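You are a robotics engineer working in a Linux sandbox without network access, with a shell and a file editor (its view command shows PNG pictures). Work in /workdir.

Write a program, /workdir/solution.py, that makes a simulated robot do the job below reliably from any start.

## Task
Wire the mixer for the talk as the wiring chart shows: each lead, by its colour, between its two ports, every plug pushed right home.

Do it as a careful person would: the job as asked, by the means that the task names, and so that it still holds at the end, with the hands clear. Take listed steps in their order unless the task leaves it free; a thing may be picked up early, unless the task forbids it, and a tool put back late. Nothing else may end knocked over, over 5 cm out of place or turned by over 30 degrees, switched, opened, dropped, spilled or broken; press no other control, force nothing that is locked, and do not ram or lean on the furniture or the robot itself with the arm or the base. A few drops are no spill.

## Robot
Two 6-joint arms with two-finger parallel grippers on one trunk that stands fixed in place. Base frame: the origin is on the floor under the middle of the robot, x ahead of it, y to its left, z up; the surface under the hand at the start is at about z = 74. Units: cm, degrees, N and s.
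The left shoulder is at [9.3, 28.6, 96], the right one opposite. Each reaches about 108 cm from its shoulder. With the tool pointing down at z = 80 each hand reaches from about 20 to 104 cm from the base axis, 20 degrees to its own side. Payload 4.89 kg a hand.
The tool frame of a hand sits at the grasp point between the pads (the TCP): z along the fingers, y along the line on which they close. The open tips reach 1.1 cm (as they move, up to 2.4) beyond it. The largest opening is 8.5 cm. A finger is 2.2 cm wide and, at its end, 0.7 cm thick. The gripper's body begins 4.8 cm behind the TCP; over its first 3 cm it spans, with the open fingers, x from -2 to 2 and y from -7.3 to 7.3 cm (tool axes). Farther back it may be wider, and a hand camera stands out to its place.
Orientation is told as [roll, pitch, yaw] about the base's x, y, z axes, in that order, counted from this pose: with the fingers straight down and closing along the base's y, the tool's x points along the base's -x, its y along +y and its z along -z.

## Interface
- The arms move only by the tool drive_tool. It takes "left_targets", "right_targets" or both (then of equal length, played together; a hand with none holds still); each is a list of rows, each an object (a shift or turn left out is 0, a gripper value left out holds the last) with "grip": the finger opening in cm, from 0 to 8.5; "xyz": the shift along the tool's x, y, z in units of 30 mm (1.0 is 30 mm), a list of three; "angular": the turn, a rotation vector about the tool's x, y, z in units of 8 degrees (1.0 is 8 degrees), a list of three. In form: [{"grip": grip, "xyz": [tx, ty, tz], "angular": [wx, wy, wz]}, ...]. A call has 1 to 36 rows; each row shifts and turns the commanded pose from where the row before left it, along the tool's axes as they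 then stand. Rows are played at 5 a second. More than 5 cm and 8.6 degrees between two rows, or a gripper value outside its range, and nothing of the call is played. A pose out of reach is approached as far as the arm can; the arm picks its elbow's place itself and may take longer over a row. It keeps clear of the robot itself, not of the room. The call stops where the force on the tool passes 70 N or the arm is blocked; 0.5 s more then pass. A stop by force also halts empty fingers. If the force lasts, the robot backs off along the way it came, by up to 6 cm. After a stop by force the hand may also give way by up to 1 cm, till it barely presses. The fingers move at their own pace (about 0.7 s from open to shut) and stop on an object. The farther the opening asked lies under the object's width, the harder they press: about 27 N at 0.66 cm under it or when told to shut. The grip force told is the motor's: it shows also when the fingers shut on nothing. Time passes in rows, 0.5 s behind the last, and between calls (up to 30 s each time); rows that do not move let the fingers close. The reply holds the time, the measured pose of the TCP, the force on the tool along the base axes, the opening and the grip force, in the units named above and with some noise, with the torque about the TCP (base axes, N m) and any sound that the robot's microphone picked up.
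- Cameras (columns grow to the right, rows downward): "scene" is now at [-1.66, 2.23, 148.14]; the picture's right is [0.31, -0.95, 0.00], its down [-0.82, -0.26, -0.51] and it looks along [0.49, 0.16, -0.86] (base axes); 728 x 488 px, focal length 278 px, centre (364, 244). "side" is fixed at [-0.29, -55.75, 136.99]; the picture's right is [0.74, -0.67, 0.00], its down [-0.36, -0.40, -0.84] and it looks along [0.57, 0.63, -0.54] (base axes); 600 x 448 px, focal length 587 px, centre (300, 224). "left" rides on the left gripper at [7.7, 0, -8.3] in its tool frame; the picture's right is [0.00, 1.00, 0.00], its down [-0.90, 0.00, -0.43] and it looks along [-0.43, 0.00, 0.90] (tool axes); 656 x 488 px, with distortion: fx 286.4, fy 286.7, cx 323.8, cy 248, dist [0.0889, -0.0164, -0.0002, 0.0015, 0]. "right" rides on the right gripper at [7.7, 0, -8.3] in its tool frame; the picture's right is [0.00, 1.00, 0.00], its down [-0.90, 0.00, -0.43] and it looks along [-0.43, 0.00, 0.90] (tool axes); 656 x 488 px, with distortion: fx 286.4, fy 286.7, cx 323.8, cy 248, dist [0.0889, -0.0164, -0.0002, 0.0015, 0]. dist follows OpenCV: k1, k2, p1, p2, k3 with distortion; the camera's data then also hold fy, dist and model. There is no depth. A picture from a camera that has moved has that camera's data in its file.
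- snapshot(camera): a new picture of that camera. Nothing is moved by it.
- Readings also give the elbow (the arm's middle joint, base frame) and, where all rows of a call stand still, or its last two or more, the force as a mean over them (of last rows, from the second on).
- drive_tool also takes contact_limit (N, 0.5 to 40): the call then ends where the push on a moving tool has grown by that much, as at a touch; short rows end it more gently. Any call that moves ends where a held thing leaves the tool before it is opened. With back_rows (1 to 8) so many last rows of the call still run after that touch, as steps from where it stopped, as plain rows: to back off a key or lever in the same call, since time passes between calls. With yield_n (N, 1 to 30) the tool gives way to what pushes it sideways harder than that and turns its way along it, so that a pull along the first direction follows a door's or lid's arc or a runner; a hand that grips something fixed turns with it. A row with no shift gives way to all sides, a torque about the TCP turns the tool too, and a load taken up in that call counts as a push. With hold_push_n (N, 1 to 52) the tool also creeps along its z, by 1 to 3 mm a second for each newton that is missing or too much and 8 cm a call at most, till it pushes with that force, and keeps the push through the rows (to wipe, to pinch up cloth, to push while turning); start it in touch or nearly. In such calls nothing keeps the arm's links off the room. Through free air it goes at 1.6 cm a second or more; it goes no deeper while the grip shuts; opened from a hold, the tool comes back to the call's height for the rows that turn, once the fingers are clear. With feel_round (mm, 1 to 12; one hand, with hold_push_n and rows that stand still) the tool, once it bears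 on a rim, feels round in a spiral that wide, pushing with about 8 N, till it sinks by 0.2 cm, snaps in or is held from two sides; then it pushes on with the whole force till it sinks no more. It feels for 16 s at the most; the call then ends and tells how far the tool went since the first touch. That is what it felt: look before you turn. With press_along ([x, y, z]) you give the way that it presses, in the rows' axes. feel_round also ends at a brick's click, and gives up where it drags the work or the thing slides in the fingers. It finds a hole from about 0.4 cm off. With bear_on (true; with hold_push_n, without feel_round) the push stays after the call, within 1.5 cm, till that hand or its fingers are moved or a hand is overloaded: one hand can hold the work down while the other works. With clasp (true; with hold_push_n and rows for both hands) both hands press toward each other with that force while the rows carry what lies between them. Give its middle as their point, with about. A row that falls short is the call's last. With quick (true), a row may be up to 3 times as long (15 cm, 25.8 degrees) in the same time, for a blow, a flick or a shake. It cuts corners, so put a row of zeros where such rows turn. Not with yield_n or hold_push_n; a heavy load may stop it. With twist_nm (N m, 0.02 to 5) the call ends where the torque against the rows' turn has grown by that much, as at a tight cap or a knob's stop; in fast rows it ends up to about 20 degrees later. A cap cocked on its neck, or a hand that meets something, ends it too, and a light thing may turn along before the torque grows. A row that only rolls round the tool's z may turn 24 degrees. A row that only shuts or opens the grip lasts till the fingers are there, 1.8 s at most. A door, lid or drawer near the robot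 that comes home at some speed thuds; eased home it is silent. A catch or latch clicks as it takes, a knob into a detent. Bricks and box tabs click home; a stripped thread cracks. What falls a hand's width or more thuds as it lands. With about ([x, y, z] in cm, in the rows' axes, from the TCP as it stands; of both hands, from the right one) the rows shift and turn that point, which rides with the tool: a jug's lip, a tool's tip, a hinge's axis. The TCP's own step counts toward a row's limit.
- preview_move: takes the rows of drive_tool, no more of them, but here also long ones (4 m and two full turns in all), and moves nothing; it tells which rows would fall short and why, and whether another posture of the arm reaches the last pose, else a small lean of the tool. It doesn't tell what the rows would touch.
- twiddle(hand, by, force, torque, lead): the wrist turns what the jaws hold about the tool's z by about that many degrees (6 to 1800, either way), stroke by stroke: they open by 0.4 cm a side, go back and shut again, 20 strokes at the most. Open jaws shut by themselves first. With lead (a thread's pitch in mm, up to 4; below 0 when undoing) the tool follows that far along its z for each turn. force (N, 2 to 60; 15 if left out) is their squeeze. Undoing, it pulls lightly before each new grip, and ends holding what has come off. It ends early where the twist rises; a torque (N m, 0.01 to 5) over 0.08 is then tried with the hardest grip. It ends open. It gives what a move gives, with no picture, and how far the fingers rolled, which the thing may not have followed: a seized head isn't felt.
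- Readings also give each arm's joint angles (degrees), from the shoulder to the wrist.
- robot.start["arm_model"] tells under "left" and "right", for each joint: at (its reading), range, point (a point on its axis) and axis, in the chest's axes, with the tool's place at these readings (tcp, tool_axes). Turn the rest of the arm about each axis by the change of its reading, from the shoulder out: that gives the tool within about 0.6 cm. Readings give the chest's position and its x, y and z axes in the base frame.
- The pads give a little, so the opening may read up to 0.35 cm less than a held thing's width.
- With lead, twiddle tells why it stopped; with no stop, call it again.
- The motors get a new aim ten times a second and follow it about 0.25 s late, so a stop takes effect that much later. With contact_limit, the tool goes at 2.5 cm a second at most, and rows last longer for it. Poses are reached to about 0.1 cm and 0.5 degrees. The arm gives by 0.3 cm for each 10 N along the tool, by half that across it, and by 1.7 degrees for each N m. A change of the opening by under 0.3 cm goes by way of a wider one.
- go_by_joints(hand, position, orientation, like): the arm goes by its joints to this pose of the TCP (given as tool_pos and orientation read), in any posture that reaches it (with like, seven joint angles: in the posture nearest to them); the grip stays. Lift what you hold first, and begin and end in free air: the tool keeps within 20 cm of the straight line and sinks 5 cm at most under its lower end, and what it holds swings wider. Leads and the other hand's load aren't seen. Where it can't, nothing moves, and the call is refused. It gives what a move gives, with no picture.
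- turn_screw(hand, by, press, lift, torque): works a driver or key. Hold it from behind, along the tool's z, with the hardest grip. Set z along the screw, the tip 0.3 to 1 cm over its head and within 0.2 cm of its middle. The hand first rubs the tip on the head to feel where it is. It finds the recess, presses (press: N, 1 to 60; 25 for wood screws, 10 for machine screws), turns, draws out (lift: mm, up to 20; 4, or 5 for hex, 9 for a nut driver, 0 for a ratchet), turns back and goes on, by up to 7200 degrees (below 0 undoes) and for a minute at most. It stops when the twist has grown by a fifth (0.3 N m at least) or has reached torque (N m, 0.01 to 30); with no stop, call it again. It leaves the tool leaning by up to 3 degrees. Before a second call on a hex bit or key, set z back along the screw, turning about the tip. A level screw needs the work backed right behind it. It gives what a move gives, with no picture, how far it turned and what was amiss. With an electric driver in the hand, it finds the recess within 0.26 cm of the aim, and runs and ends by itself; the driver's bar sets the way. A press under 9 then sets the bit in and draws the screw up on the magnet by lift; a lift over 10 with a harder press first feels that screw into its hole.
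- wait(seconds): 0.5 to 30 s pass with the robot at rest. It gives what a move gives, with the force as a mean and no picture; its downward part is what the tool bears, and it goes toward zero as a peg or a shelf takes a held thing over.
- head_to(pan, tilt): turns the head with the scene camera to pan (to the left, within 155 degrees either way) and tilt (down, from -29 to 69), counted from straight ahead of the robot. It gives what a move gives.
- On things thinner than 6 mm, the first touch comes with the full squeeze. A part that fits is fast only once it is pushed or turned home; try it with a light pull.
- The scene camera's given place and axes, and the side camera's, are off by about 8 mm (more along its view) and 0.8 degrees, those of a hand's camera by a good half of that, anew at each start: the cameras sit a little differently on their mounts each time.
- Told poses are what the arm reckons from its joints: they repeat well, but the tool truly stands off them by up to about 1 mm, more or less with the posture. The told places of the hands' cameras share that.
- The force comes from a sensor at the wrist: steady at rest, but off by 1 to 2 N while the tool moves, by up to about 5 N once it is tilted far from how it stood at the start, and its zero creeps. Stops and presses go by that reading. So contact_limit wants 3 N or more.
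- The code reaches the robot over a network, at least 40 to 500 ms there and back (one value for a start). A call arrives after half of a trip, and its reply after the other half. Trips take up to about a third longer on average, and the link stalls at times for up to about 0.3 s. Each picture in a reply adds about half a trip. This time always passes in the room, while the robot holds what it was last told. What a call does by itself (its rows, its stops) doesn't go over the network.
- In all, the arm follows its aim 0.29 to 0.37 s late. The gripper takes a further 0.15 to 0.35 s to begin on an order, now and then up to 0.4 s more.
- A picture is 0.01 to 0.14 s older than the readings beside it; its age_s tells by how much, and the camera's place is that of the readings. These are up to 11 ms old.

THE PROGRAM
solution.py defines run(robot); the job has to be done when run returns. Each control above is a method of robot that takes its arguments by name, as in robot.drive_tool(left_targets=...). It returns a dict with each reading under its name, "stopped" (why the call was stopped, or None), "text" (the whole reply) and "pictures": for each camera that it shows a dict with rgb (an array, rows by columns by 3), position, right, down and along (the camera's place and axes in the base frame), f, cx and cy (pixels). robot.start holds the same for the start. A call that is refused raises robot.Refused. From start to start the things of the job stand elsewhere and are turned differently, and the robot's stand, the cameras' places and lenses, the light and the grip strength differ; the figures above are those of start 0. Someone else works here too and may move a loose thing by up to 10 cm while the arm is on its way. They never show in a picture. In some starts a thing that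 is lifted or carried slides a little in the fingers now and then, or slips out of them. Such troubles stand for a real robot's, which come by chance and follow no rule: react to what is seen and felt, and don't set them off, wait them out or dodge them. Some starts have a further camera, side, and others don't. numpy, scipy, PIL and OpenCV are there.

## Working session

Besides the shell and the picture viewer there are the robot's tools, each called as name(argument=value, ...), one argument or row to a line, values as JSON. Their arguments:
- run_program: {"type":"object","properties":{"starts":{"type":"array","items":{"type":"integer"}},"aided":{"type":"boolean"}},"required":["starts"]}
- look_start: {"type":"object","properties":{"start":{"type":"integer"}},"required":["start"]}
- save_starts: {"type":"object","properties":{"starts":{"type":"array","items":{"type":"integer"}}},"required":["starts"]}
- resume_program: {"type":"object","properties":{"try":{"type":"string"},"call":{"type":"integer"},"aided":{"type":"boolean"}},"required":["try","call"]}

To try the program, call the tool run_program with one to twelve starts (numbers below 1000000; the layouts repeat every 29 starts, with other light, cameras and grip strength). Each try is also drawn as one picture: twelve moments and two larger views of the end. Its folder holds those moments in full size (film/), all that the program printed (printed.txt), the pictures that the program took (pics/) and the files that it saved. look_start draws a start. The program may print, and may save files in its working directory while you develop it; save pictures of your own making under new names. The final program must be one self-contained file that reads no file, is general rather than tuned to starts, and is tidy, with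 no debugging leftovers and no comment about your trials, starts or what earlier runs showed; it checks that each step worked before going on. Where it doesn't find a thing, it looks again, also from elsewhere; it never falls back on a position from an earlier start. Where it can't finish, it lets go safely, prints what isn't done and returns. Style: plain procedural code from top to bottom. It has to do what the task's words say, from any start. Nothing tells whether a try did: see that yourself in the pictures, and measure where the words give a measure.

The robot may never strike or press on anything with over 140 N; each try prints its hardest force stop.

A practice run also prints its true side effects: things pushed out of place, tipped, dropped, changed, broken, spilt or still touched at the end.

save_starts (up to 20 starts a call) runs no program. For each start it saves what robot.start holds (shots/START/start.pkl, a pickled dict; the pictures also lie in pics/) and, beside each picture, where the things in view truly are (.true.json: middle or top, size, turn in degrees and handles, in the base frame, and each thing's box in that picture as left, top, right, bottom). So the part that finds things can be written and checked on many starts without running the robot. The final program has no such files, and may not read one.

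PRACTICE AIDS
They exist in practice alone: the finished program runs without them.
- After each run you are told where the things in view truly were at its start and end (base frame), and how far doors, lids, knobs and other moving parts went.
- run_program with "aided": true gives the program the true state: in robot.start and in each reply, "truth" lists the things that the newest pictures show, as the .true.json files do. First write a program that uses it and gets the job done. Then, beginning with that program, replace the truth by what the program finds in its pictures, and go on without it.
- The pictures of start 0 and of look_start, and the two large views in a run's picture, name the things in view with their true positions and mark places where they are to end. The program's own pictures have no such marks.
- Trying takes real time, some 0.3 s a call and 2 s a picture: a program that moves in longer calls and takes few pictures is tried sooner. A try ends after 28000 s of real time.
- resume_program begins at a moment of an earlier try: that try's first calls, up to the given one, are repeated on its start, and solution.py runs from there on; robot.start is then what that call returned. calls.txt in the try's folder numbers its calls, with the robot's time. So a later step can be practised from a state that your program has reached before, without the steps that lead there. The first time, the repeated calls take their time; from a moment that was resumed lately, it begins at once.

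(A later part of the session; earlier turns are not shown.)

```bash
cd /workdir && sed -n 1,420p solution.py
```

```text
"""Wire the talk desk: five leads, each between its device and its port on the mixer."""
from itertools import islice, product
from types import SimpleNamespace

import cv2
import numpy as np
from scipy import ndimage
from scipy.optimize import least_squares
from scipy.spatial.transform import Rotation

# The wiring chart, in the order of the mixer's ports from left to right. The port of each
# device is ringed in the colour of its lead. Lengths are in cm, angles in degrees.
CHART = {
    'yellow': ('battery pack', 'DC IN'),
    'red': ('host microphone', 'MIC 1'),
    'blue': ('guest microphone', 'MIC 2'),
    'green': ('headphone amplifier', 'PHONES'),
    'white': ('video camera', 'CAMERA'),
}
COLOURS = list(CHART)

# Plugs: a coloured barrel with a metal pin in front and a black boot behind.
RADIUS = {'yellow': 0.55, 'red': 0.7, 'blue': 0.7, 'green': 0.7, 'white': 0.55}
PIN = {'yellow': 1.0, 'red': 3.0, 'blue': 3.0, 'green': 3.0, 'white': 1.4}
BARREL, BOOT = 3.3, 0.9
CABLE, CABLE_RADIUS = 48.0, 0.22

# Devices as boxes, counted from the table under the (middle) port: from and to along the way
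# in, from and to towards the left, and height.
MICROPHONE, HEAD = [(0, 10, -4, 4, 7.8), (2.3, 7.7, -2.7, 2.7, 21.2)], np.array([5.0, 0.0, 18.3])
CASES = {'yellow': [(0, 10, -3.5, 3.5, 8.6)], 'red': MICROPHONE, 'blue': MICROPHONE,
         'green': [(0, 10, -5, 5, 7.8), (1.5, 9, -4, 4, 9.1)],
         'white': [(0, 10, -6, 6, 8.6), (1.5, 8.5, -11.5, 5, 12.5)],
         'mixer': [(0, 10, -12, 12, 7.8), (1.5, 10, -10, 10, 9.1)]}
TABLE, PORT_HEIGHT, PORT_PITCH, RING = 74.0, 4.2, 4.5, 1.11

# Hands.
HANDS = {'left': 1, 'right': -1}
DOWN = np.diag([-1.0, 1.0, -1.0])
UP = np.array([0.0, 0.0, 1.0])
ARM_AXIS, ARM_OFFSET, SHOULDER_HEIGHT = np.array([6.0, 42.0]), 13.3, 96.0
PALM, WRIST, WRIST_LINK, CAMERA = 8.0, 24.2, 10.0, np.array([8.3, 0.0, -10.0])
PARKING, PARKED_SHOULDER, STAND = np.array([30.0, 58.0]), np.array([22.6, 32.8]), (23.0, 26.0, 92.5)
FINGERTIP, PAD = 2.44, 1.1
TILT, GRASP_AT, SAG = 15.0, -0.2, 0.14
SKIM, CLEAN = 2 * CABLE_RADIUS, 0.12
WIDE = 8.5

# Where the pin feels for a hole, to the left of it and above it as it was seen.
PROBES = [(0.0, 0.0), (0.0, 0.22), (0.0, -0.22), (0.2, 0.1), (-0.2, 0.1), (0.2, -0.12), (-0.2, -0.12),
          (0.0, 0.44), (0.0, -0.44)]


class Trouble(Exception):
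    """A step did not work out."""


class Barred(Trouble):
    """The fingers can't get at a plug."""


class Caught(Trouble):
    """A lead does not follow its plug."""


# ---------------------------------------------------------------- geometry and cameras

def ahead(yaw):
    return np.array([np.cos(np.radians(yaw)), np.sin(np.radians(yaw)), 0.0])


def beside(yaw):
    return ahead(yaw + 90.0)


def other(hand):
    return 'left' if hand == 'right' else 'right'


def wrap(angle):
    return (angle + 180.0) % 360.0 - 180.0


def tool_axes(yaw, tilt=0.0, roll=0.0):
    """Axes of a hand that heads along yaw, with its fingers tilted forward and rolled about that heading."""
    return Rotation.from_euler('yxz', [-tilt, roll, yaw], degrees=True).as_matrix() @ DOWN


def mounted(picture, mount):
    """The picture with its camera's pose corrected by a shift and a turn in the camera's own axes."""
    told = np.array([picture['right'], picture['down'], picture['along']], float)
    return dict(picture, eye=np.array(picture['position'], float) + mount[:3] @ told,
                axes=Rotation.from_rotvec(mount[3:]).as_matrix().T @ told)


def project(view, points):
    q = (np.asarray(points, float) - view['eye']) @ view['axes'].T
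    depth = np.maximum(q[..., 2], 0.01)
    x, y = q[..., 0] / depth, q[..., 1] / depth
    k1, k2, p1, p2, k3 = view['dist']
    r2 = np.minimum(x * x + y * y, 3.0)
    gain = 1 + r2 * (k1 + r2 * (k2 + r2 * k3))
    u = x * gain + 2 * p1 * x * y + p2 * (r2 + 2 * x * x)
    v = y * gain + 2 * p2 * x * y + p1 * (r2 + 2 * y * y)
    return np.stack([view['cx'] + view['f'] * u, view['cy'] + view['fy'] * v], -1)


def rays(view, pixels):
    """Directions in which pixels look."""
    lens = np.array([[view['f'], 0, view['cx']], [0, view['fy'], view['cy']], [0, 0, 1]], float)
    flat = cv2.undistortPoints(np.reshape(pixels, (-1, 1, 2)), lens, np.array(view['dist'], float))[:, 0]
    return np.c_[flat, np.ones(len(flat))] @ view['axes']


def on_level(view, pixel, z):
    line = rays(view, pixel)[0]
    return view['eye'] + line * (z - view['eye'][2]) / line[2]


def lookup(image, pixels):
    """Values of an image at fractional pixels, zero outside it."""
    grid = np.clip(pixels, -9, 9999).astype(np.float32).reshape(-1, pixels.shape[-2], 2)
    values = cv2.remap(image, grid[..., 0], grid[..., 1], cv2.INTER_LINEAR)
    return values.reshape(pixels.shape[:-1] + image.shape[2:])


def sample(view, points, image=None):
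    return lookup(view['image'] if image is None else image, project(view, points))


def level_grid(x_range, y_range, z, step):
    x, y = np.meshgrid(np.arange(*x_range, step), np.arange(*y_range, step), indexing='ij')
    return np.stack([x, y, np.full_like(x, z)], -1)


# ---------------------------------------------------------------- moving the hands
# A stance is the place of a hand's grasp point followed by its heading, tilt and roll.

def bearing(hand, place):
    """The way in which an arm points when its hand is over a place."""
    x, y = place[0] - ARM_AXIS[0], HANDS[hand] * place[1] - ARM_AXIS[1]
    return HANDS[hand] * np.degrees(np.arctan2(y, x) + np.arcsin(min(ARM_OFFSET / np.hypot(x, y), 1.0)))


def at(hand, place, yaw=0.0, tilt=TILT, roll=0.0):
    """A stance whose heading is counted within the range of that hand's wrist."""
    middle = bearing(hand, place)
    return np.r_[place, middle + wrap(yaw - middle), tilt, roll]


def stance(desk, hand):
    turn = Rotation.from_euler('xyz', desk.reading[hand + '_orientation'], degrees=True)
    pitch, roll, yaw = turn.as_euler('yxz', degrees=True)
    return at(hand, desk.reading[hand + '_tool_pos'], yaw, -pitch, roll)


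def shifted(start, shift):
    return start + np.r_[shift, 0.0, 0.0, 0.0]


def steps(route, length, angle=7.0):
    """A route of stances, cut into steps no longer and no wider than given."""
    path = [route[0]]
    for start, goal in zip(route, route[1:]):
        count = max(np.linalg.norm(goal[:3] - start[:3]) / length, np.linalg.norm(goal[3:] - start[3:]) / angle)
        path.extend(np.linspace(start, goal, int(np.ceil(count)) + 1)[1:])
    return path


def rows_along(path):
    rows = []
    for start, goal in zip(path, path[1:]):
        axes = tool_axes(*start[3:])
        turn = Rotation.from_matrix(axes.T @ tool_axes(*goal[3:])).as_rotvec(degrees=True)
        rows.append({'xyz': ((goal[:3] - start[:3]) @ axes / 3).tolist(), 'angular': (turn / 8).tolist()})
    return rows


def drive(desk, hand, rows, **options):
    """Play rows with one hand, as many calls as that takes; tells why it stopped, if it did."""
    for first in range(0, len(rows), 36):
        desk.reading = desk.robot.drive_tool(**{hand + '_targets': rows[first:first + 36]}, **options)
        if desk.reading['stopped']:
            break
    return desk.reading['stopped']


def move(desk, hand, *route, step=4.0, **options):
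    return drive(desk, hand, rows_along(steps([stance(desk, hand), *route], step)), **options)


def set_grip(desk, hand, opening):
    drive(desk, hand, [{'grip': opening}, {}])
    return desk.reading[hand + '_gripper_width']


def force(desk, hand):
    return np.array(desk.reading[hand + '_ft_force'], float)


def hand_outline(opening):
    """Points on the outside of a gripper and its camera, in the tool's axes."""
    half, knuckle = opening / 2, 6.15 + 0.18 * opening
    z = np.array([-10.5, -7.8, -6.8, -2.2, 1.7, 1.8, FINGERTIP])
    x = np.array([3.0, 1.9, 1.9, 1.9, PAD, PAD, PAD])
    y = np.array([3.75, knuckle, knuckle, half + 2.8, half + 1.25, half + 0.7, half + 0.7])
    points = [(a * np.interp(level, z, x), b * np.interp(level, z, y), level)
              for level in np.r_[z, np.arange(-10, 2, 0.6)] for a in (-1, 0, 1) for b in (-1, 0, 1) if a or b]
    points += [(3.9 * np.cos(angle), 3.9 * np.sin(angle), level)
               for angle in np.arange(12) * np.pi / 6 for level in np.arange(-22, -10, 1.9)]
    points += [(a, b, level) for a in (6.5, 9.9) for b in (-1.6, 1.6) for level in (-12, -8)]
    points += [(-5.6, b, level) for b in (-2, 0, 2) for level in (-12.2, -8.6)]
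    return np.array(points)


def solids(desk):
    """The devices and the seated plugs, each as a port and a box in that port's axes."""
    boxes = [(port, (back, right, 0.0, front, left, height))
             for name, port in desk.ports.items() for back, front, right, left, height in CASES[name]]
    for colour, device in desk.seated:
        side = slot(colour) if device == 'mixer' else 0.0
        boxes.append((desk.ports[device],
                      (-BARREL - BOOT, side - 0.7, PORT_HEIGHT - 0.7, 0.0, side + 0.7, PORT_HEIGHT + 0.7)))
    return boxes


def room_around(desk, points):
    """How far points lie from the nearest device or seated plug; below zero inside one."""
    room = np.full(points.shape[:-1], np.inf)
    for port, box in solids(desk):
        local = (points - port.centre + PORT_HEIGHT * UP) @ np.transpose([ahead(port.yaw), beside(port.yaw), UP])
        outside = np.maximum(box[:3] - local, local - box[3:])
        room = np.minimum(room, np.linalg.norm(np.maximum(outside, 0), axis=-1) + np.minimum(outside.max(-1), 0))
    return room


def clearance(desk, route, opening, load=()):
    """The least room that a gripper has along a route; load adds points that it holds, in the tool's axes."""
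    outline = np.vstack([hand_outline(opening), *load])
    points = [step[:3] + outline @ tool_axes(*step[3:]).T for step in steps(route, 1.0)]
    return room_around(desk, np.array(points)).min()


def within_reach(hand, route, slack=0.0):
    """Whether an arm can follow a route without stretching out, folding up, overturning or meeting the robot."""
    mirror = np.array([1, HANDS[hand]])
    for step in steps(route, 3.0):
        axes = tool_axes(*step[3:])
        fingers = axes[:, 2]
        palm, wrist = step[:3] - PALM * fingers, step[:3] - WRIST * fingers
        parts = np.array([step[:3], step[:3] + axes @ CAMERA, wrist])[:, :2] * mirror * [1, -1]
        way = bearing(hand, wrist)
        outward = (wrist[:2] - ARM_AXIS * mirror) @ ahead(way)[:2]
        lean = np.arctan2(fingers @ ahead(way), -fingers[2])
        span = np.hypot(outward - WRIST_LINK * np.cos(lean), wrist[2] - SHOULDER_HEIGHT - WRIST_LINK * np.sin(lean))
        margins = (2 * (span - 15.8), 79.0 - span, outward - 12.0, (165.0 - abs(step[3] - way)) / 3,
                   np.linalg.norm(palm[:2] - ARM_AXIS * mirror) - 23.5, max(np.subtract(abs(palm), STAND)),
                   np.linalg.norm(parts - PARKED_SHOULDER, axis=1).min() - 12.5, np.linalg.norm(parts - PARKING, axis=1).min() - 16.5)
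        if min(margins) < -slack:
            return False
    return True


def free_stance(desk, hand, goal, opening, room=1.5):
    """The stance nearest to goal, further back or higher up, that is in reach and clear of the devices."""
    shifts = [np.array([-back, 0.0, up]) for back in range(-8, 12) for up in range(0, 22, 2)]
    for shift in sorted(shifts, key=np.linalg.norm):
        place = shifted(goal, shift)
        if within_reach(hand, [place]) and clearance(desk, [place], opening) > room:
            return place
    return None


def routes(desk, hand, goal, opening, height=11.0, load=()):
    """Ways for a hand to a stance that cross the table at this height at least and keep off the devices, the shortest first."""
    start = stance(desk, hand)
    ends = min(clearance(desk, [start], opening, load), clearance(desk, [goal], opening, load))
    ways = sorted(product((0, 6, 12, 22), (0, 4, 9, -5, -12), (0, 3, 6)), key=lambda way: way[0] + abs(way[1]) + way[2])
    for room, (rise, back, out) in product((min(ends, 1.5), min(ends, 0.5)), ways):
        route = [start, goal]
        route[1:1] = [shifted(end, max(desk.table + height + rise - end[2], 0.0) * UP - shift * ahead(0))
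                      for end, shift in ((start, out), (start, out + back), (goal, out + back), (goal, out))]
        if (within_reach(hand, route[1:], 0.6) and clearance(desk, route[2:4], opening, load) > room + 0.5
                and clearance(desk, route, opening, load) > room - 0.15):
            yield route


def find_route(desk, hand, goal, opening, height=11.0, load=()):
    """The shortest way to a stance that the robot says it can follow, or None."""
    for route in islice(routes(desk, hand, goal, opening, height, load), 25):
        rows = rows_along(steps(route, 5.0, 12.0))[:36] or [{}]
        if 'fall short' not in desk.robot.preview_move(**{hand + '_targets': rows})['text']:
            return route
    return None


def travel(desk, hand, goal, opening=None):
    """Take an empty hand to a stance above the table, after parking the other one."""
    if hand == desk.busy:
        raise Barred(f'the {hand} hand is not free')
    if desk.hand not in (None, hand):
        park(desk)
    desk.hand = hand
    route = find_route(desk, hand, goal, max(desk.reading[hand + '_gripper_width'], opening or 0.0))
    if route is None:
        raise Barred(f'the {hand} hand has no way to {goal[:3].round().tolist()}')
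    rows = rows_along(steps(route, 4.5)) or [{}]
    if opening is not None:
        rows[len(rows) // 2]['grip'] = opening
    if drive(desk, hand, rows) or np.linalg.norm(stance(desk, hand)[:3] - goal[:3]) > 2.0:
        raise Trouble(f'the {hand} hand did not get to {goal[:3].round().tolist()}')


def lift_clear(desk, back=0.0):
    """Lift the working hand off the table; where a taut lead clings to its fingers, slacken that and lift again."""
    hand, start = desk.hand, stance(desk, desk.hand)
    opening = desk.reading[hand + '_gripper_width']
    for forward, aside in ((0, 0), (4, 0), (3, 6), (3, -6), (7, 0), (-4, 0)):
        low = shifted(start, [forward - back, aside, 3.0])
        top = free_stance(desk, hand, shifted(low, max(desk.table + 17 - low[2], 0) * UP), opening, 0.5)
        if forward and (top is None or clearance(desk, [stance(desk, hand), low], opening) < 0.3):
            continue
        stopped = move(desk, hand, low, shifted(low, 3 * UP), shifted(low, 6 * UP) if top is None else top, step=2.0, contact_limit=4.0)
        if not stopped:
            return
        if opening < 5.0 and clearance(desk, [stance(desk, hand)], 5.0) > 0.5:
            opening = set_grip(desk, hand, 5.1)


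def park(desk):
    """Take the working hand out to its side."""
    hand = desk.hand
    if hand:
        travel(desk, hand, at(hand, np.r_[PARKING * [1, HANDS[hand]], desk.table + 31], tilt=0.0))
    desk.hand = None


def look(desk, hand):
    """A new picture of a hand's camera."""
    picture = desk.robot.snapshot(camera=hand)['pictures'][hand]
    image = cv2.GaussianBlur(picture['rgb'].astype(np.float32), (0, 0), 0.7)
    return mounted(dict(picture, image=image), desk.mounts[hand])


# ---------------------------------------------------------------- finding ports

def tint(rgb, colour):
    """How strongly picture values show the colour of a ring; the mixer's grey rings count as white."""
    r, g, b = rgb[..., 0], rgb[..., 1], rgb[..., 2]
    if colour == 'yellow':
        return np.minimum(r, g) - b
    if colour == 'red':
        return r - 1.5 * g
    if colour == 'green':
        return g - np.maximum(r, b)
    if colour == 'blue':
        return b - np.maximum(r, g)
    return (r + g + 2 * b) / 4


def ring_scores(view, centres, yaw, colour):
    """For each centre, how clearly an upright ring of that colour with a dark hole stands there."""
    shade = tint(view['image'], colour)
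    light = tint(view['image'], 'white')
    middle = project(view, centres)
    sideways = project(view, centres + beside(yaw)) - middle
    upward = project(view, centres + UP) - middle
    inner, outer, bright = [], [], []
    for angle in np.arange(12) * np.pi / 6:
        spoke = np.cos(angle) * sideways + np.sin(angle) * upward
        inner.append(lookup(shade, middle + 0.74 * spoke))
        outer.append(lookup(shade, middle + 1.38 * spoke))
        bright.append(lookup(light, middle + 1.38 * spoke))
    inner, outer, face = np.array(inner), np.array(outer), np.median(bright, 0)
    contrast = np.sort(inner - outer, 0)[1:5].mean(0)
    hole = np.median(inner, 0) - lookup(shade, middle)
    spread = np.subtract(*np.sort(inner, 0)[[-2, 1]])
    return np.clip(np.minimum(contrast, 2 * hole) / (0.5 * spread + 0.1 * face + 3), 0, None)


def trace_ring(view, centre, yaw, colour):
    """Trace the rim of a ring that stands near centre: the pixel of its middle, or None."""
    angles = np.arange(60) * np.pi / 30
    radii = np.arange(0.6, 1.56, 0.02)
    spokes = np.outer(np.cos(angles), beside(yaw)) + np.outer(np.sin(angles), UP)
    terms = np.column_stack([np.ones(60)] + [wave(k * angles) for k in (1, 2) for wave in (np.cos, np.sin)])
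    shade = tint(view['image'], colour)
    for _ in range(3):
        polar = sample(view, centre + spokes[:, None] * radii[:, None], shade)
        drop = -np.gradient(ndimage.gaussian_filter(polar, (0.5, 3.0), mode=('wrap', 'nearest')), axis=1)
        drop[:, :8] = drop[:, -3:] = 0
        near = abs(np.arange(len(radii)) - drop.argmax(1)[:, None]) < 10
        edge = np.clip(drop - 0.5 * drop.max(1, keepdims=True), 0, None) * near + 1e-9
        rim = edge @ radii / edge.sum(1)
        weight = np.ones(60)
        for scale in (0.2, 0.1, 0.05, 0.04, 0.04, 0.04):
            shape = np.linalg.lstsq(terms * weight[:, None], rim * weight, rcond=None)[0]
            miss = rim - terms @ shape
            weight = 1 / (1 + (miss / scale) ** 2)
        centre = centre + shape[1] * beside(yaw) + shape[2] * UP
    if np.mean(abs(miss) < 0.07) < 0.75 or abs(shape[0] - RING) > 0.17 or np.hypot(*shape[3:]) > 0.3:
        return None
    return SimpleNamespace(view=view, middle=project(view, centre))


def sight_ring(view, guess, yaw, colour, reach):
    """Look for a ring within reach of where it is thought to be, and trace it."""
    offsets = np.arange(-reach, reach + 0.01, 0.1)
    grid = guess + offsets[:, None, None] * UP + offsets[None, :, None] * beside(yaw)
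    scores = ring_scores(view, grid, yaw, colour)
    if scores.max() < 0.8:
        return None
    return trace_ring(view, grid[np.unravel_index(scores.argmax(), scores.shape)], yaw, colour)


def face_heading(views, centre, device, likely=0.0, spread=50.0):
    """The heading of a device's face, from the edge where it meets the lighter table."""
    yaws, scores = np.arange(likely - spread, likely + spread, 0.5), 0.0
    across, depth = np.meshgrid(np.linspace(-1, 1, 31) * (CASES[device][0][3] - 0.8), np.arange(-0.9, 0.9, 0.04))
    points = np.array([centre - PORT_HEIGHT * UP + across[..., None] * beside(yaw) + depth[..., None] * ahead(yaw)
```

```bash
cd /workdir && sed -n 420,900p solution.py
```

```text
    points = np.array([centre - PORT_HEIGHT * UP + across[..., None] * beside(yaw) + depth[..., None] * ahead(yaw)
                       for yaw in yaws])
    for view in views:
        light = np.log(sample(view, points, view['image'][..., 0]) + 10)
        drop = np.clip(light[:, :-4] - light[:, 4:], 0, 0.4)
        scores = scores + (drop.mean(-1) ** 2).max(-1)
    return yaws[ndimage.gaussian_filter1d(scores, 2).argmax()]


def facing(views, port):
    """The pictures that show the foot of a device's face best."""
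    foot = port.centre - PORT_HEIGHT * UP

    def merit(view):
        line, (u, v) = foot - view['eye'], project(view, foot)
        inside = abs(u - view['cx']) < 0.9 * view['f'] and 20 < v < view['cy'] + 0.16 * view['fy']
        return inside * (line[0] - 0.5 * abs(line[1])) / (line @ line)

    return sorted(views, key=merit)[-4:]


def slot(colour):
    """How far to the left of the mixer's middle a lead's port lies."""
    return (2 - COLOURS.index(colour)) * PORT_PITCH


def socket(desk, colour, device):
    """The centre and heading of the port of a lead on its own device or on the mixer."""
    port = desk.ports[device]
    return port.centre + (slot(colour) if device == 'mixer' else 0.0) * beside(port.yaw), port.yaw


def best_ring(views, grid, colour, allowed=True):
    """The clearest ring of a colour on a level grid of centres, with its rough heading, or None."""
    yaws = (-20.0, 0.0, 20.0)
    scores = np.array([[ring_scores(view, grid, yaw, colour) for view in views] for yaw in yaws]) * allowed
    for _ in range(4):
        turn, index, row, column = np.unravel_index(scores.argmax(), scores.shape)
        centre = grid[row, column]
        seen = scores.max() > 0.8 and trace_ring(views[index], centre, yaws[turn], colour)
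        if seen:
            return SimpleNamespace(centre=on_level(seen.view, seen.middle, centre[2]), yaw=yaws[turn])
        scores[:, index, np.linalg.norm(grid - centre, axis=-1) < 1.0] = 0
    return None


def best_mixer(desk, views, grid, likely_yaw=0.0):
    """The best place on a level grid for the mixer, going by the ports in its row that are still free, or None."""
    step = grid[1, 0, 0] - grid[0, 0, 0]
    rings = np.minimum(np.max([ring_scores(view, grid, likely_yaw, 'white') for view in views], 0), 2.0)
    rings = ndimage.maximum_filter(rings, 3).astype(np.float32)
    sides = [slot(colour) for colour in COLOURS if (colour, 'mixer') not in desk.seated]
    best = (1.2, None, 0.0)
    for turn in np.arange(-30, 30.1, 1.0):
        shifts = [side * beside(likely_yaw + turn) / step for side in sides]
        total = np.mean([cv2.warpAffine(rings, np.float32([[1, 0, -shift[1]], [0, 1, -shift[0]]]), rings.shape[::-1])
                         for shift in shifts], 0)
        total = cv2.blur(total, (3, 3)) - 0.002 * abs(turn)
        if total.max() > best[0]:
            best = (total.max(), grid[np.unravel_index(total.argmax(), total.shape)], likely_yaw + turn)
    return None if best[1] is None else SimpleNamespace(centre=best[1], yaw=best[2])


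def find_devices(desk):
    """Look along the desk with both hands until the mixer and every ringed port is found."""
    grid = level_grid((30, 78), (-70, 70), desk.table + PORT_HEIGHT, 0.2)
    views = {hand: [] for hand in HANDS}
    for x, ys, yaw in ((36, (2, 34), 0), (30, (18, 52), 0), (38, (10, 45), -20), (38, (-10, 25), 20)):
        for hand, side in HANDS.items():
            for y in ys:
                travel(desk, hand, at(hand, [x, side * y, desk.table + 25], side * yaw, 30.0), WIDE)
                views[hand].append(look(desk, hand))
        every = views['left'] + views['right']
        desk.ports = {'mixer': best_mixer(desk, every, grid)}
        if desk.ports['mixer']:
            allowed = room_around(desk, grid) > 1.5
            desk.ports.update({colour: best_ring(every, grid, colour, allowed) for colour in COLOURS})
        if all(desk.ports.values()):
            return views
        missing = [name for name, port in desk.ports.items() if not port]
        desk.ports = {name: port for name, port in desk.ports.items() if port}
    raise Trouble('found no port for: ' + ', '.join(missing))


def tour_ports(desk, hand):
    """Pictures of the ports from many sides."""
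    side, mixer, views = HANDS[hand], desk.ports['mixer'], []
    for back, across, height, yaw, tilt, roll in ((9, 3, 9, 0, 15, 0), (10, -14, 12, 40, 15, 0), (10, 14, 12, -40, 15, 0),
                                                  (9, -8, 7, 0, 40, 0), (10, 30, 12, 10, 15, 0), (5, 22, 26, 0, 0, 0),
                                                  (12, 5, 14, 0, 25, -25), (12, 0, 14, 0, 25, 25)):
        place = mixer.centre - back * ahead(mixer.yaw) + side * across * beside(mixer.yaw) + height * UP
        goal = free_stance(desk, hand, at(hand, place, mixer.yaw + side * yaw, tilt, side * roll), WIDE)
        if goal is not None:
            travel(desk, hand, goal, WIDE)
            views.append(look(desk, hand))
    return views


def fit_camera(desk, hand, views):
    """Fit the mount of a hand's camera, and the ports, to the rings in its pictures; gives how many pixels most miss by."""
    mixer = desk.ports['mixer']
    sightings = {name: [] for name in desk.ports}
    for view in views:
        for colour in COLOURS:
            for device in (colour, 'mixer'):
                centre, yaw = socket(desk, colour, device)
                line = (centre - view['eye']) / np.linalg.norm(centre - view['eye'])
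                if line @ ahead(yaw) > 0.35 and line @ view['axes'][2] > 0.6:
                    seen = sight_ring(view, centre, yaw, 'white' if device == 'mixer' else colour, 1.4)
                    if seen:
                        seen.side = slot(colour) if device == 'mixer' else 0.0
                        sightings[device].append(seen)
    if len({id(seen.view) for seen in sightings['mixer']}) < 4:
        return np.inf
    names = [name for name in sightings if len(sightings[name]) > 1]

    def misses(fit):
        mount, height, yaw, places = fit[:6], fit[6], fit[7], fit[8:].reshape(-1, 2)
        errors = [mount * [0.6, 0.6, 0.6, 30, 30, 30], [0.6 * (height - desk.table - PORT_HEIGHT)]]
        for name, place in zip(names, places):
            for seen in sightings[name]:
                errors.append(project(mounted(seen.view, mount), np.r_[place, height] + seen.side * beside(yaw)) - seen.middle)
        return np.concatenate(errors)

    fit = np.r_[np.zeros(6), mixer.centre[2], mixer.yaw, np.ravel([desk.ports[name].centre[:2] for name in names])]
    for loss, scale in (('soft_l1', 5.0), ('soft_l1', 0.5), ('cauchy', 0.5)):
        fit = least_squares(misses, fit, loss=loss, f_scale=scale, x_scale='jac').x
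    desk.mounts[hand], desk.port_levels[hand], desk.table = fit[:6], fit[6], fit[6] - PORT_HEIGHT
    for name, place in zip(names, fit[8:].reshape(-1, 2)):
        desk.ports[name].centre = np.r_[place, fit[6]]
    mixer.yaw = fit[7]
    return np.percentile(abs(misses(fit)), 85)


def calibrate(desk, hand, views):
    """Take pictures of the ports and fit a hand's camera to them until it fits well; gives the corrected pictures."""
    for _ in range(3):
        views = views + tour_ports(desk, hand)
        for _ in range(3):
            miss = fit_camera(desk, hand, views)
            views = [mounted(view, desk.mounts[hand]) for view in views]
        if miss < 1.0:
            return views
    raise Trouble(f'the {hand} camera does not show the ports well enough')


def update_port(desk, hand, view, colour, device):
    """Measure a free port anew in a picture; tells how far it is from where it was, or None if it isn't seen."""
    (x, y, _), before = desk.ports[device].centre, socket(desk, colour, device)[0]
    grid = level_grid((x - 12, x + 12), (y - 22, y + 22), desk.port_levels[hand], 0.15)
    if device == 'mixer':
        port = best_mixer(desk, [view], grid, desk.ports[device].yaw)
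    else:
        port = best_ring([view], grid, colour, np.hypot(grid[..., 0] - x, grid[..., 1] - y) < 12)
    side = slot(colour) if device == 'mixer' else 0.0
    ring = 'white' if device == 'mixer' else colour
    seen = port and sight_ring(view, port.centre + side * beside(port.yaw), port.yaw, ring, 0.6)
    if not seen:
        return None
    centre = on_level(view, seen.middle, desk.port_levels[hand])
    moved = np.linalg.norm(centre - before)
    port.yaw = face_heading([view], centre - side * beside(port.yaw), device, desk.ports[device].yaw, min(7 + 8 * moved, 40))
    port.centre = centre - side * beside(port.yaw)
    desk.ports[device] = port
    return moved


# ---------------------------------------------------------------- finding plugs

def ramp(value, low, high):
    return np.clip((value - low) / (high - low), 0, 1)


def open_sight(view, boxes):
    """The part of a picture that is neither behind the fingers nor behind one of these boxes."""
    free = np.ones(view['image'].shape[:2], np.float32)
    free[int(view['cy'] + 0.16 * view['fy']):] = 0
    for port, box in boxes:
        corners = np.array([(a, b, c) for a in box[::3] for b in box[1::3] for c in box[2::3]])
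        corners = port.centre - PORT_HEIGHT * UP + corners @ [ahead(port.yaw), beside(port.yaw), UP]
        points = np.linspace(corners[:, None], corners[None, :], 12).reshape(-1, 3)
        local = (points - view['eye']) @ view['axes'].T
        points = points[local[:, 2] > 0.5 * np.linalg.norm(local, axis=1)]
        if len(points) > 2:
            cv2.fillConvexPoly(free, cv2.convexHull(project(view, points).astype(np.int32)), 0)
    return free


def front_edge(desk, grid, ground, step):
    """The row of a map at which the table top begins, going by a long, sharp rise in brightness."""
    width = round(0.7 / step)
    length = step * np.sum(ground[width:] - ground[:-width] > 0.45, axis=1)
    rows = np.flatnonzero((length > 7.0) & (grid[width:, 0, 0] < desk.ports['mixer'].centre[0] - 25.0))
    return rows.max() if len(rows) else 0


def table_map(desk, view, step, height=0.6):
    """What a picture shows on a level grid over the table: the share of each colour, and of black."""
    x, y, _ = on_level(view, np.array([view['cx'], 0.6 * view['cy']]), desk.table)
    span = max(0.9 * (view['eye'][2] - desk.table), 16.0)
    grid = level_grid((x - span, x + span), (y - span, y + span), desk.table + height, step)
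    rgb = sample(view, grid)
    seen = sample(view, grid, open_sight(view, solids(desk) if height < PORT_HEIGHT else [])) > 0.99
    log = np.log(rgb + 4)
    warm, sunny = log[..., 0] - log[..., 1], log[..., 1] - log[..., 2]
    wood = seen & (rgb[..., 0] >= np.median(rgb[seen, 0])) if seen.any() else ~seen
    warm, sunny = warm - np.median(warm[wood]), sunny - np.median(sunny[wood])
    filled = np.where(seen[..., None], rgb, np.median(rgb[wood], 0)).astype(np.uint8)
    ground = np.log(cv2.medianBlur(filled, 2 * int(2.0 / step) + 1) + 4.0)
    light = log - ground
    seen[:front_edge(desk, grid, ground[..., 0], step)] = False
    shares = {'yellow': ramp(sunny, 0.25, 0.6) * ramp(abs(warm), 0.4, 0.25),
              'red': ramp(warm, 0.3, 0.7),
              'blue': ramp(sunny, -0.25, -0.5) * ramp(warm, -0.15, -0.35),
              'green': ramp(warm, -0.22, -0.5) * ramp(sunny, -0.15, 0.05),
              'white': ramp(light[..., 2], 0.15, 0.4) * ramp(warm, -0.4, -0.25) * ramp(warm + sunny, -0.04, -0.16),
              'black': ramp(light.max(-1), -0.35, -0.8)}
    return SimpleNamespace(grid=grid, step=step, seen=seen,
                           shares={name: (share * seen).astype(np.float32) for name, share in shares.items()})


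def plug_scores(table, colour, yaw):
    """For each point of a map, how well a plug fits whose barrel lies there, pointing along yaw."""
    reach = np.arange(-int(3.8 / table.step), int(3.8 / table.step) + 1) * table.step
    offsets = np.stack(np.meshgrid(reach, reach, indexing='ij'), -1)
    along, across = offsets @ ahead(yaw)[:2], abs(offsets @ beside(yaw)[:2])
    radius, end = RADIUS[colour], BARREL / 2

    def patch(back, front, width):
        inside = np.minimum(np.minimum(along - back, front - along), width - across)
        return ramp(inside, -table.step / 2, table.step / 2)

    barrel, cable, boot = patch(-end, end, radius), patch(-3.6, -2.8, 0.3), patch(-end - 0.75, -end - 0.15, 0.25)
    around = patch(-end - 0.7, end + 0.7, radius + 0.35) - barrel
    pattern = barrel / barrel.sum() - 0.8 * around / around.sum() + 0.2 * cable / cable.sum()
    flanks = patch(-end, end, radius + 1.2) - patch(-end, end, radius + 0.5)
    dark = 0.2 * boot / boot.sum() - 0.4 * flanks / flanks.sum()
    return sum(cv2.filter2D(share, -1, kernel, borderType=cv2.BORDER_CONSTANT)
               for share, kernel in ((table.own, pattern), (table.black, dark), (table.others, 0.45 * barrel / barrel.sum())))


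def lying(colour, centre, yaw, radius=None, score=0.0):
    """The barrel of a plug that lies on the table or, with its radius, a piece of cable."""
    return SimpleNamespace(colour=colour, centre=centre, yaw=wrap(yaw), radius=radius or RADIUS[colour], score=score)


def find_plugs(table, colour):
    """The plugs of a colour that lie on a map, the clearest first."""
    own = table.shares[colour]
    others = (1 - own) * np.max([table.shares[lead] for lead in COLOURS if lead != colour], 0)
    blobs = cv2.blur(own, (int(1.0 / table.step),) * 2)
    plugs, margin = [], int(7.0 / table.step)
    while blobs.max() > 0.58 and len(plugs) < 10:
        row, column = np.unravel_index(blobs.argmax(), blobs.shape)
        part = np.s_[max(row - margin, 0):row + margin, max(column - margin, 0):column + margin]
        crop = SimpleNamespace(step=table.step, own=own[part], others=others[part], black=table.shares['black'][part])
        near = np.linalg.norm(table.grid[part] - table.grid[row, column], axis=-1) < 1.8
        yaw = 0.0
        for turns in (np.arange(-180, 180, 12.0), np.arange(-9, 10, 1.5)):
            scores = np.array([plug_scores(crop, colour, yaw + turn) * near for turn in turns])
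            best = np.unravel_index(scores.argmax(), scores.shape)
            yaw += turns[best[0]]
        centre = table.grid[part][best[1:]]
        along, across = np.moveaxis((table.grid[part] - centre) @ np.transpose([ahead(yaw), beside(yaw)]), -1, 0)
        front, back = (crop.own[(way * along > 2.4) & (abs(across) < 0.3 * abs(along))].sum() * table.step ** 2 for way in (1, -1))
        yaw += 180 * (front > 2.5 * back + 0.3)
        plugs.append(lying(colour, centre - 0.12 * ahead(yaw), yaw, score=scores.max()))
        for spot in (centre, table.grid[row, column]):
            blobs[np.linalg.norm(table.grid - spot, axis=-1) < 1.9] = 0
    return distinct([plug for plug in plugs if plug.score > 0.7])


def distinct(plugs):
    """The plugs by falling score, without those that lie on a better one or on the start of its cable."""
    kept = []
    for plug in sorted(plugs, key=lambda plug: -plug.score):
        if all(np.linalg.norm(plug.centre - other.centre + back * ahead(other.yaw)) > 1.2
               for other in kept for back in range(-1, 6)):
            kept.append(plug)
    return kept


def look_down(desk, hand, goal, step, height=0.6):
    """A map of the table from a stance, or from the nearest free one; the other hand goes if this one can't."""
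    for hand in (hand, other(hand)):
        place = free_stance(desk, hand, at(hand, goal[:3], *goal[3:]), WIDE)
        if place is not None and np.linalg.norm(place[:2] - goal[:2]) < 7.0:
            try:
                travel(desk, hand, place, WIDE)
            except Barred:
                continue
            return table_map(desk, look(desk, hand), step, height)
    return None


def search_plugs(desk, colour):
    """Look over the table, from more and more places, until the loose plugs of a lead are found."""
    wanted = 2 - sum((colour, device) in desk.seated for device in (colour, 'mixer'))
    mixer, plugs = desk.ports['mixer'].centre, []
    first = HANDS[desk.hand or 'right']
    places = ((14, 22 * first, 0), (14, -22 * first, 0), (14, 0, 0), (14, -48, 0), (14, 45, 0), (8, 30, 90), (8, -30, -90),
              (8, 0, 90), (-8, 35, 0), (-8, -35, 0), (26, 15, 0), (26, -15, 0))
    for count, place in enumerate(places):
        if place not in desk.maps:
            goal = np.r_[mixer[0] - place[0], mixer[1] + place[1], desk.table + 28, place[2], 0.0, 0.0]
            desk.maps[place] = look_down(desk, desk.hand or 'right', goal, 0.12)
        plugs = distinct(plugs + (find_plugs(desk.maps[place], colour) if desk.maps[place] else []))
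        if len(plugs) >= wanted and plugs[wanted - 1].score > 1.0 - 0.04 * count:
            break
    if not plugs:
        raise Trouble(f'found no loose {colour} plug')
    return plugs[:wanted]


def inspect_plug(desk, hand, plug):
    """A plug as seen from close above, with a map of what lies around it."""
    found = []
    for height, turn, forward in ((14, 0, -1), (18, 90, 2), (18, -90, 2)):
        goal = np.r_[plug.centre + height * UP + forward * ahead(plug.yaw + turn), plug.yaw + turn, 0.0, 0.0]
        table = look_down(desk, hand, goal, 0.08)
        found += [(seen, table) for seen in (find_plugs(table, plug.colour) if table else [])
                  if np.linalg.norm(seen.centre - plug.centre) < 3.0]
        if any(seen.score > 0.88 for seen, _ in found):
            break
    if not found:
        raise Barred(f'the {plug.colour} plug is not to be seen from close by')
    return max(found, key=lambda pair: pair[0].score)


def on_map(table, layer, points):
    return lookup(layer.astype(np.float32), (points - table.grid[0, 0])[..., 1::-1] / table.step)


def on_table(table, place):
    """Whether a map shows the table top all round a place."""
    return on_map(table, table.seen, place + 2.0 * np.array([ahead(yaw) for yaw in range(0, 360, 90)])).min() > 0.5


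def clutter(table, plug, back, front, inner, outer):
    """The area of leads on a map in the two strips beside a plug's axis; what isn't seen counts a little."""
    along, across = np.meshgrid(np.arange(back, front, 0.1), np.arange(-outer, outer + 0.01, 0.1))
    points = plug.centre + along[..., None] * ahead(plug.yaw) + across[..., None] * beside(plug.yaw)
    leads = np.max([on_map(table, table.shares[colour], points) for colour in COLOURS], 0) > 0.5
    inner = np.where(abs(along) < BARREL / 2 + 0.3, inner, min(inner, 0.55))
    return 0.01 * np.sum((leads + 0.1 * (1 - on_map(table, table.seen, points))) * (abs(across) >= inner))


def cable_pieces(table, second, plug):
    """Pieces of a plug's cable where two maps agree that it lies on the table, those near the plug and clear of other leads first."""
    share = cv2.GaussianBlur(table.shares[plug.colour], (0, 0), 0.15 / table.step)
    slope_x, slope_y = np.gradient(share)
    xx, xy, yy = (cv2.GaussianBlur(term, (0, 0), 0.6 / table.step) for term in (slope_x ** 2, slope_x * slope_y, slope_y ** 2))
    distance = np.linalg.norm(table.grid - plug.centre, axis=-1)
    ridge = share * (np.hypot(xx - yy, 2 * xy) > 0.7 * (xx + yy)) * (distance > BARREL / 2 + BOOT + PAD)
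    ridge *= on_map(second, second.shares[plug.colour], table.grid) > 0.4
    pieces = []
    while ridge.max() > 0.55:
        best = np.unravel_index(ridge.argmax(), ridge.shape)
        yaw = np.degrees(np.arctan2(2 * xy[best], xx[best] - yy[best])) / 2 + 90
        piece = lying(plug.colour, table.grid[best], yaw, CABLE_RADIUS)
        piece.score = -distance[best] - 25 * clutter(table, piece, -PAD - 0.3, PAD + 0.3, CABLE_RADIUS + 0.25, 1.5)
        pieces.append(piece)
        reach = int(1.2 / table.step)
        ridge[max(best[0] - reach, 0):best[0] + reach, max(best[1] - reach, 0):best[1] + reach] = 0
    return sorted(pieces, key=lambda piece: -piece.score)


# ---------------------------------------------------------------- picking up and laying down

def grip_opening(plug):
    return 2 * plug.radius + 0.7


def grasp_stance(desk, hand, plug, flip=0.0, tilt=TILT, roll=0.0, along=GRASP_AT):
    """The stance with the fingertips on the table and the pads on either side of a lying plug."""
    axes = tool_axes(plug.yaw + flip, tilt, roll)
    tips = [(x, y * (grip_opening(plug) / 2 + 0.7), FINGERTIP) for x in (-PAD, PAD) for y in (-1, 1)]
    drop = -min(tips @ axes[2]) - plug.radius
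    axis_point = np.r_[plug.centre[:2], desk.table + plug.radius] + along * ahead(plug.yaw)
    return at(hand, axis_point + axes[:, 2] * drop / axes[2, 2], plug.yaw + flip, tilt, roll)


def holding(desk, hand, plug, grasp):
    """How a lying plug sits in a hand at that stance: the middle of its barrel and its axis, in the tool's axes."""
    axes = tool_axes(*grasp[3:])
    centre = np.r_[plug.centre[:2], desk.table + plug.radius]
    return SimpleNamespace(hand=hand, plug=plug, colour=plug.colour, centre=(centre - grasp[:3]) @ axes * [1, 0, 1],
                           axis=ahead(plug.yaw) @ axes, turn=wrap(grasp[3] - plug.yaw), lean=grasp[4:])


def stance_for(hold, centre, yaw):
    """The stance that puts the barrel of a held plug at centre, pointing along yaw."""
    axes = tool_axes(yaw + hold.turn, *hold.lean)
    return at(hold.hand, centre - axes @ hold.centre, yaw + hold.turn, *hold.lean)


def plug_outline(hold):
    return [hold.centre + np.outer(np.linspace(-BARREL / 2, BARREL / 2 + PIN[hold.colour], 6), hold.axis)]


def can_take(desk, hand, grasp, plug, room=0.25):
    """Whether a hand can come straight down to a grasp, and leave it."""
    route = [shifted(grasp, 9 * UP), grasp]
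    return within_reach(hand, route) and clearance(desk, route, grip_opening(plug) + 0.3) > room


def can_get_to(desk, hand, grasp):
    return any(routes(desk, hand, shifted(grasp, 9 * UP), WIDE))


def can_plug(desk, hand, colour, device):
    centre, yaw = socket(desk, colour, device)
    return all(within_reach(hand, [at(hand, centre - back * ahead(yaw) + height * UP, yaw)])
               for back, height in ((1, 2), (PIN[colour] + 3.5, 2), (7, 13)))


def pad_clutter(table, plug, along):
    """How much of other leads lies where the fingers would come down."""
    return clutter(table, plug, along - PAD - 0.3, along + PAD + 0.1, plug.radius + 0.25, grip_opening(plug) / 2 + 0.8)


def lies_clean(table, plug):
    """Whether a plug lies flat and has room for the fingers: no other lead is under, over or next to it."""
    crossing = clutter(table, plug, -BARREL / 2 - BOOT, BARREL / 2, plug.radius + 0.25, plug.radius + 0.6)
    return crossing < CLEAN and pad_clutter(table, plug, GRASP_AT) < CLEAN


def mishaps_near(desk, place, reach):
    """How often a grasp has failed near a place."""
    return sum(np.linalg.norm(place[:2] - spot[:2]) < reach for spot in desk.mishaps)


def any_grasps(desk, table, plug):
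    """The grasps that will do for shifting a plug, the best first."""
    ways = []
    for along in (GRASP_AT, 0.6, -1.0, 1.3, -1.5):
        mess = pad_clutter(table, plug, along)
        failed = mishaps_near(desk, plug.centre + along * ahead(plug.yaw), 0.6)
        for hand, flip, roll in product(HANDS, (0, 180), (0, 5, -5, 10, -10, 15, -15, 19, -19)):
            rise = (SKIM if mess > CLEAN else 0.0) + (grip_opening(plug) / 2 + 0.7) * abs(np.sin(np.radians(roll)))
            cost = 4 * min(mess, 0.5) + 2 * mess + 2 * abs(along - GRASP_AT) + (roll / 9) ** 2 + flip / 180 + (hand != desk.hand)
            if rise < plug.radius - 0.1:
                ways.append((cost + 8 * failed, hand, flip, roll, along, mess))
    for cost, hand, flip, roll, along, mess in sorted(ways):
        grasp = grasp_stance(desk, hand, plug, flip, 0.0, roll, along)
        if can_take(desk, hand, grasp, plug) and can_get_to(desk, hand, grasp):
            yield hand, grasp, mess > CLEAN


def touch_down(desk, hand, goal):
    """Lower a hand onto the table at goal, or onto whatever lies there; tells how far above goal that is."""
    near = shifted(goal, 1.6 * UP)
    if stance(desk, hand)[2] < near[2] or not move(desk, hand, near, step=0.5, contact_limit=5.0):
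        move(desk, hand, shifted(goal, 1.3 * UP), shifted(goal, -0.4 * UP), step=0.13, contact_limit=3.0)
    return stance(desk, hand)[2] - goal[2]


def held(desk, hold):
    return abs(desk.reading[hold.hand + '_gripper_width'] - 2 * hold.plug.radius) < 0.22


def pick_up(desk, hand, plug, grasp, crowded=False):
    """Shut the fingers lightly on a lying plug and lift it a little; gives how it is held."""
    travel(desk, hand, shifted(grasp, 9 * UP), grip_opening(plug))
    move(desk, hand, shifted(grasp, 4.5 * UP))
    desk.maps = {}
    above = touch_down(desk, hand, grasp) - desk.touch[hand]
    if abs(above) < 0.15 and abs(grasp[5]) < 1.0:
        desk.touch[hand] += above / 2
    # Among other leads the fingertips pass just over their cables, which would wedge under them.
    gap = max(above + 0.06, SKIM if crowded or above > 0.15 else -1.0)
    desk.mishaps.append(grasp)
    if gap > plug.radius + (0.25 if crowded else -0.04):
        raise Barred(f'the fingers came down on something at the {plug.colour} plug')
    move(desk, hand, shifted(stance(desk, hand), (gap - above) * UP))
    for opening in (2 * plug.radius + 0.25, 2 * plug.radius - 0.3):
        width = set_grip(desk, hand, opening)
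    desk.hold = hold = holding(desk, hand, plug, stance(desk, hand))
    if held(desk, hold):
        move(desk, hand, shifted(stance(desk, hand), 0.45 * UP), step=0.25, contact_limit=5.0)
    if not held(desk, hold):
```

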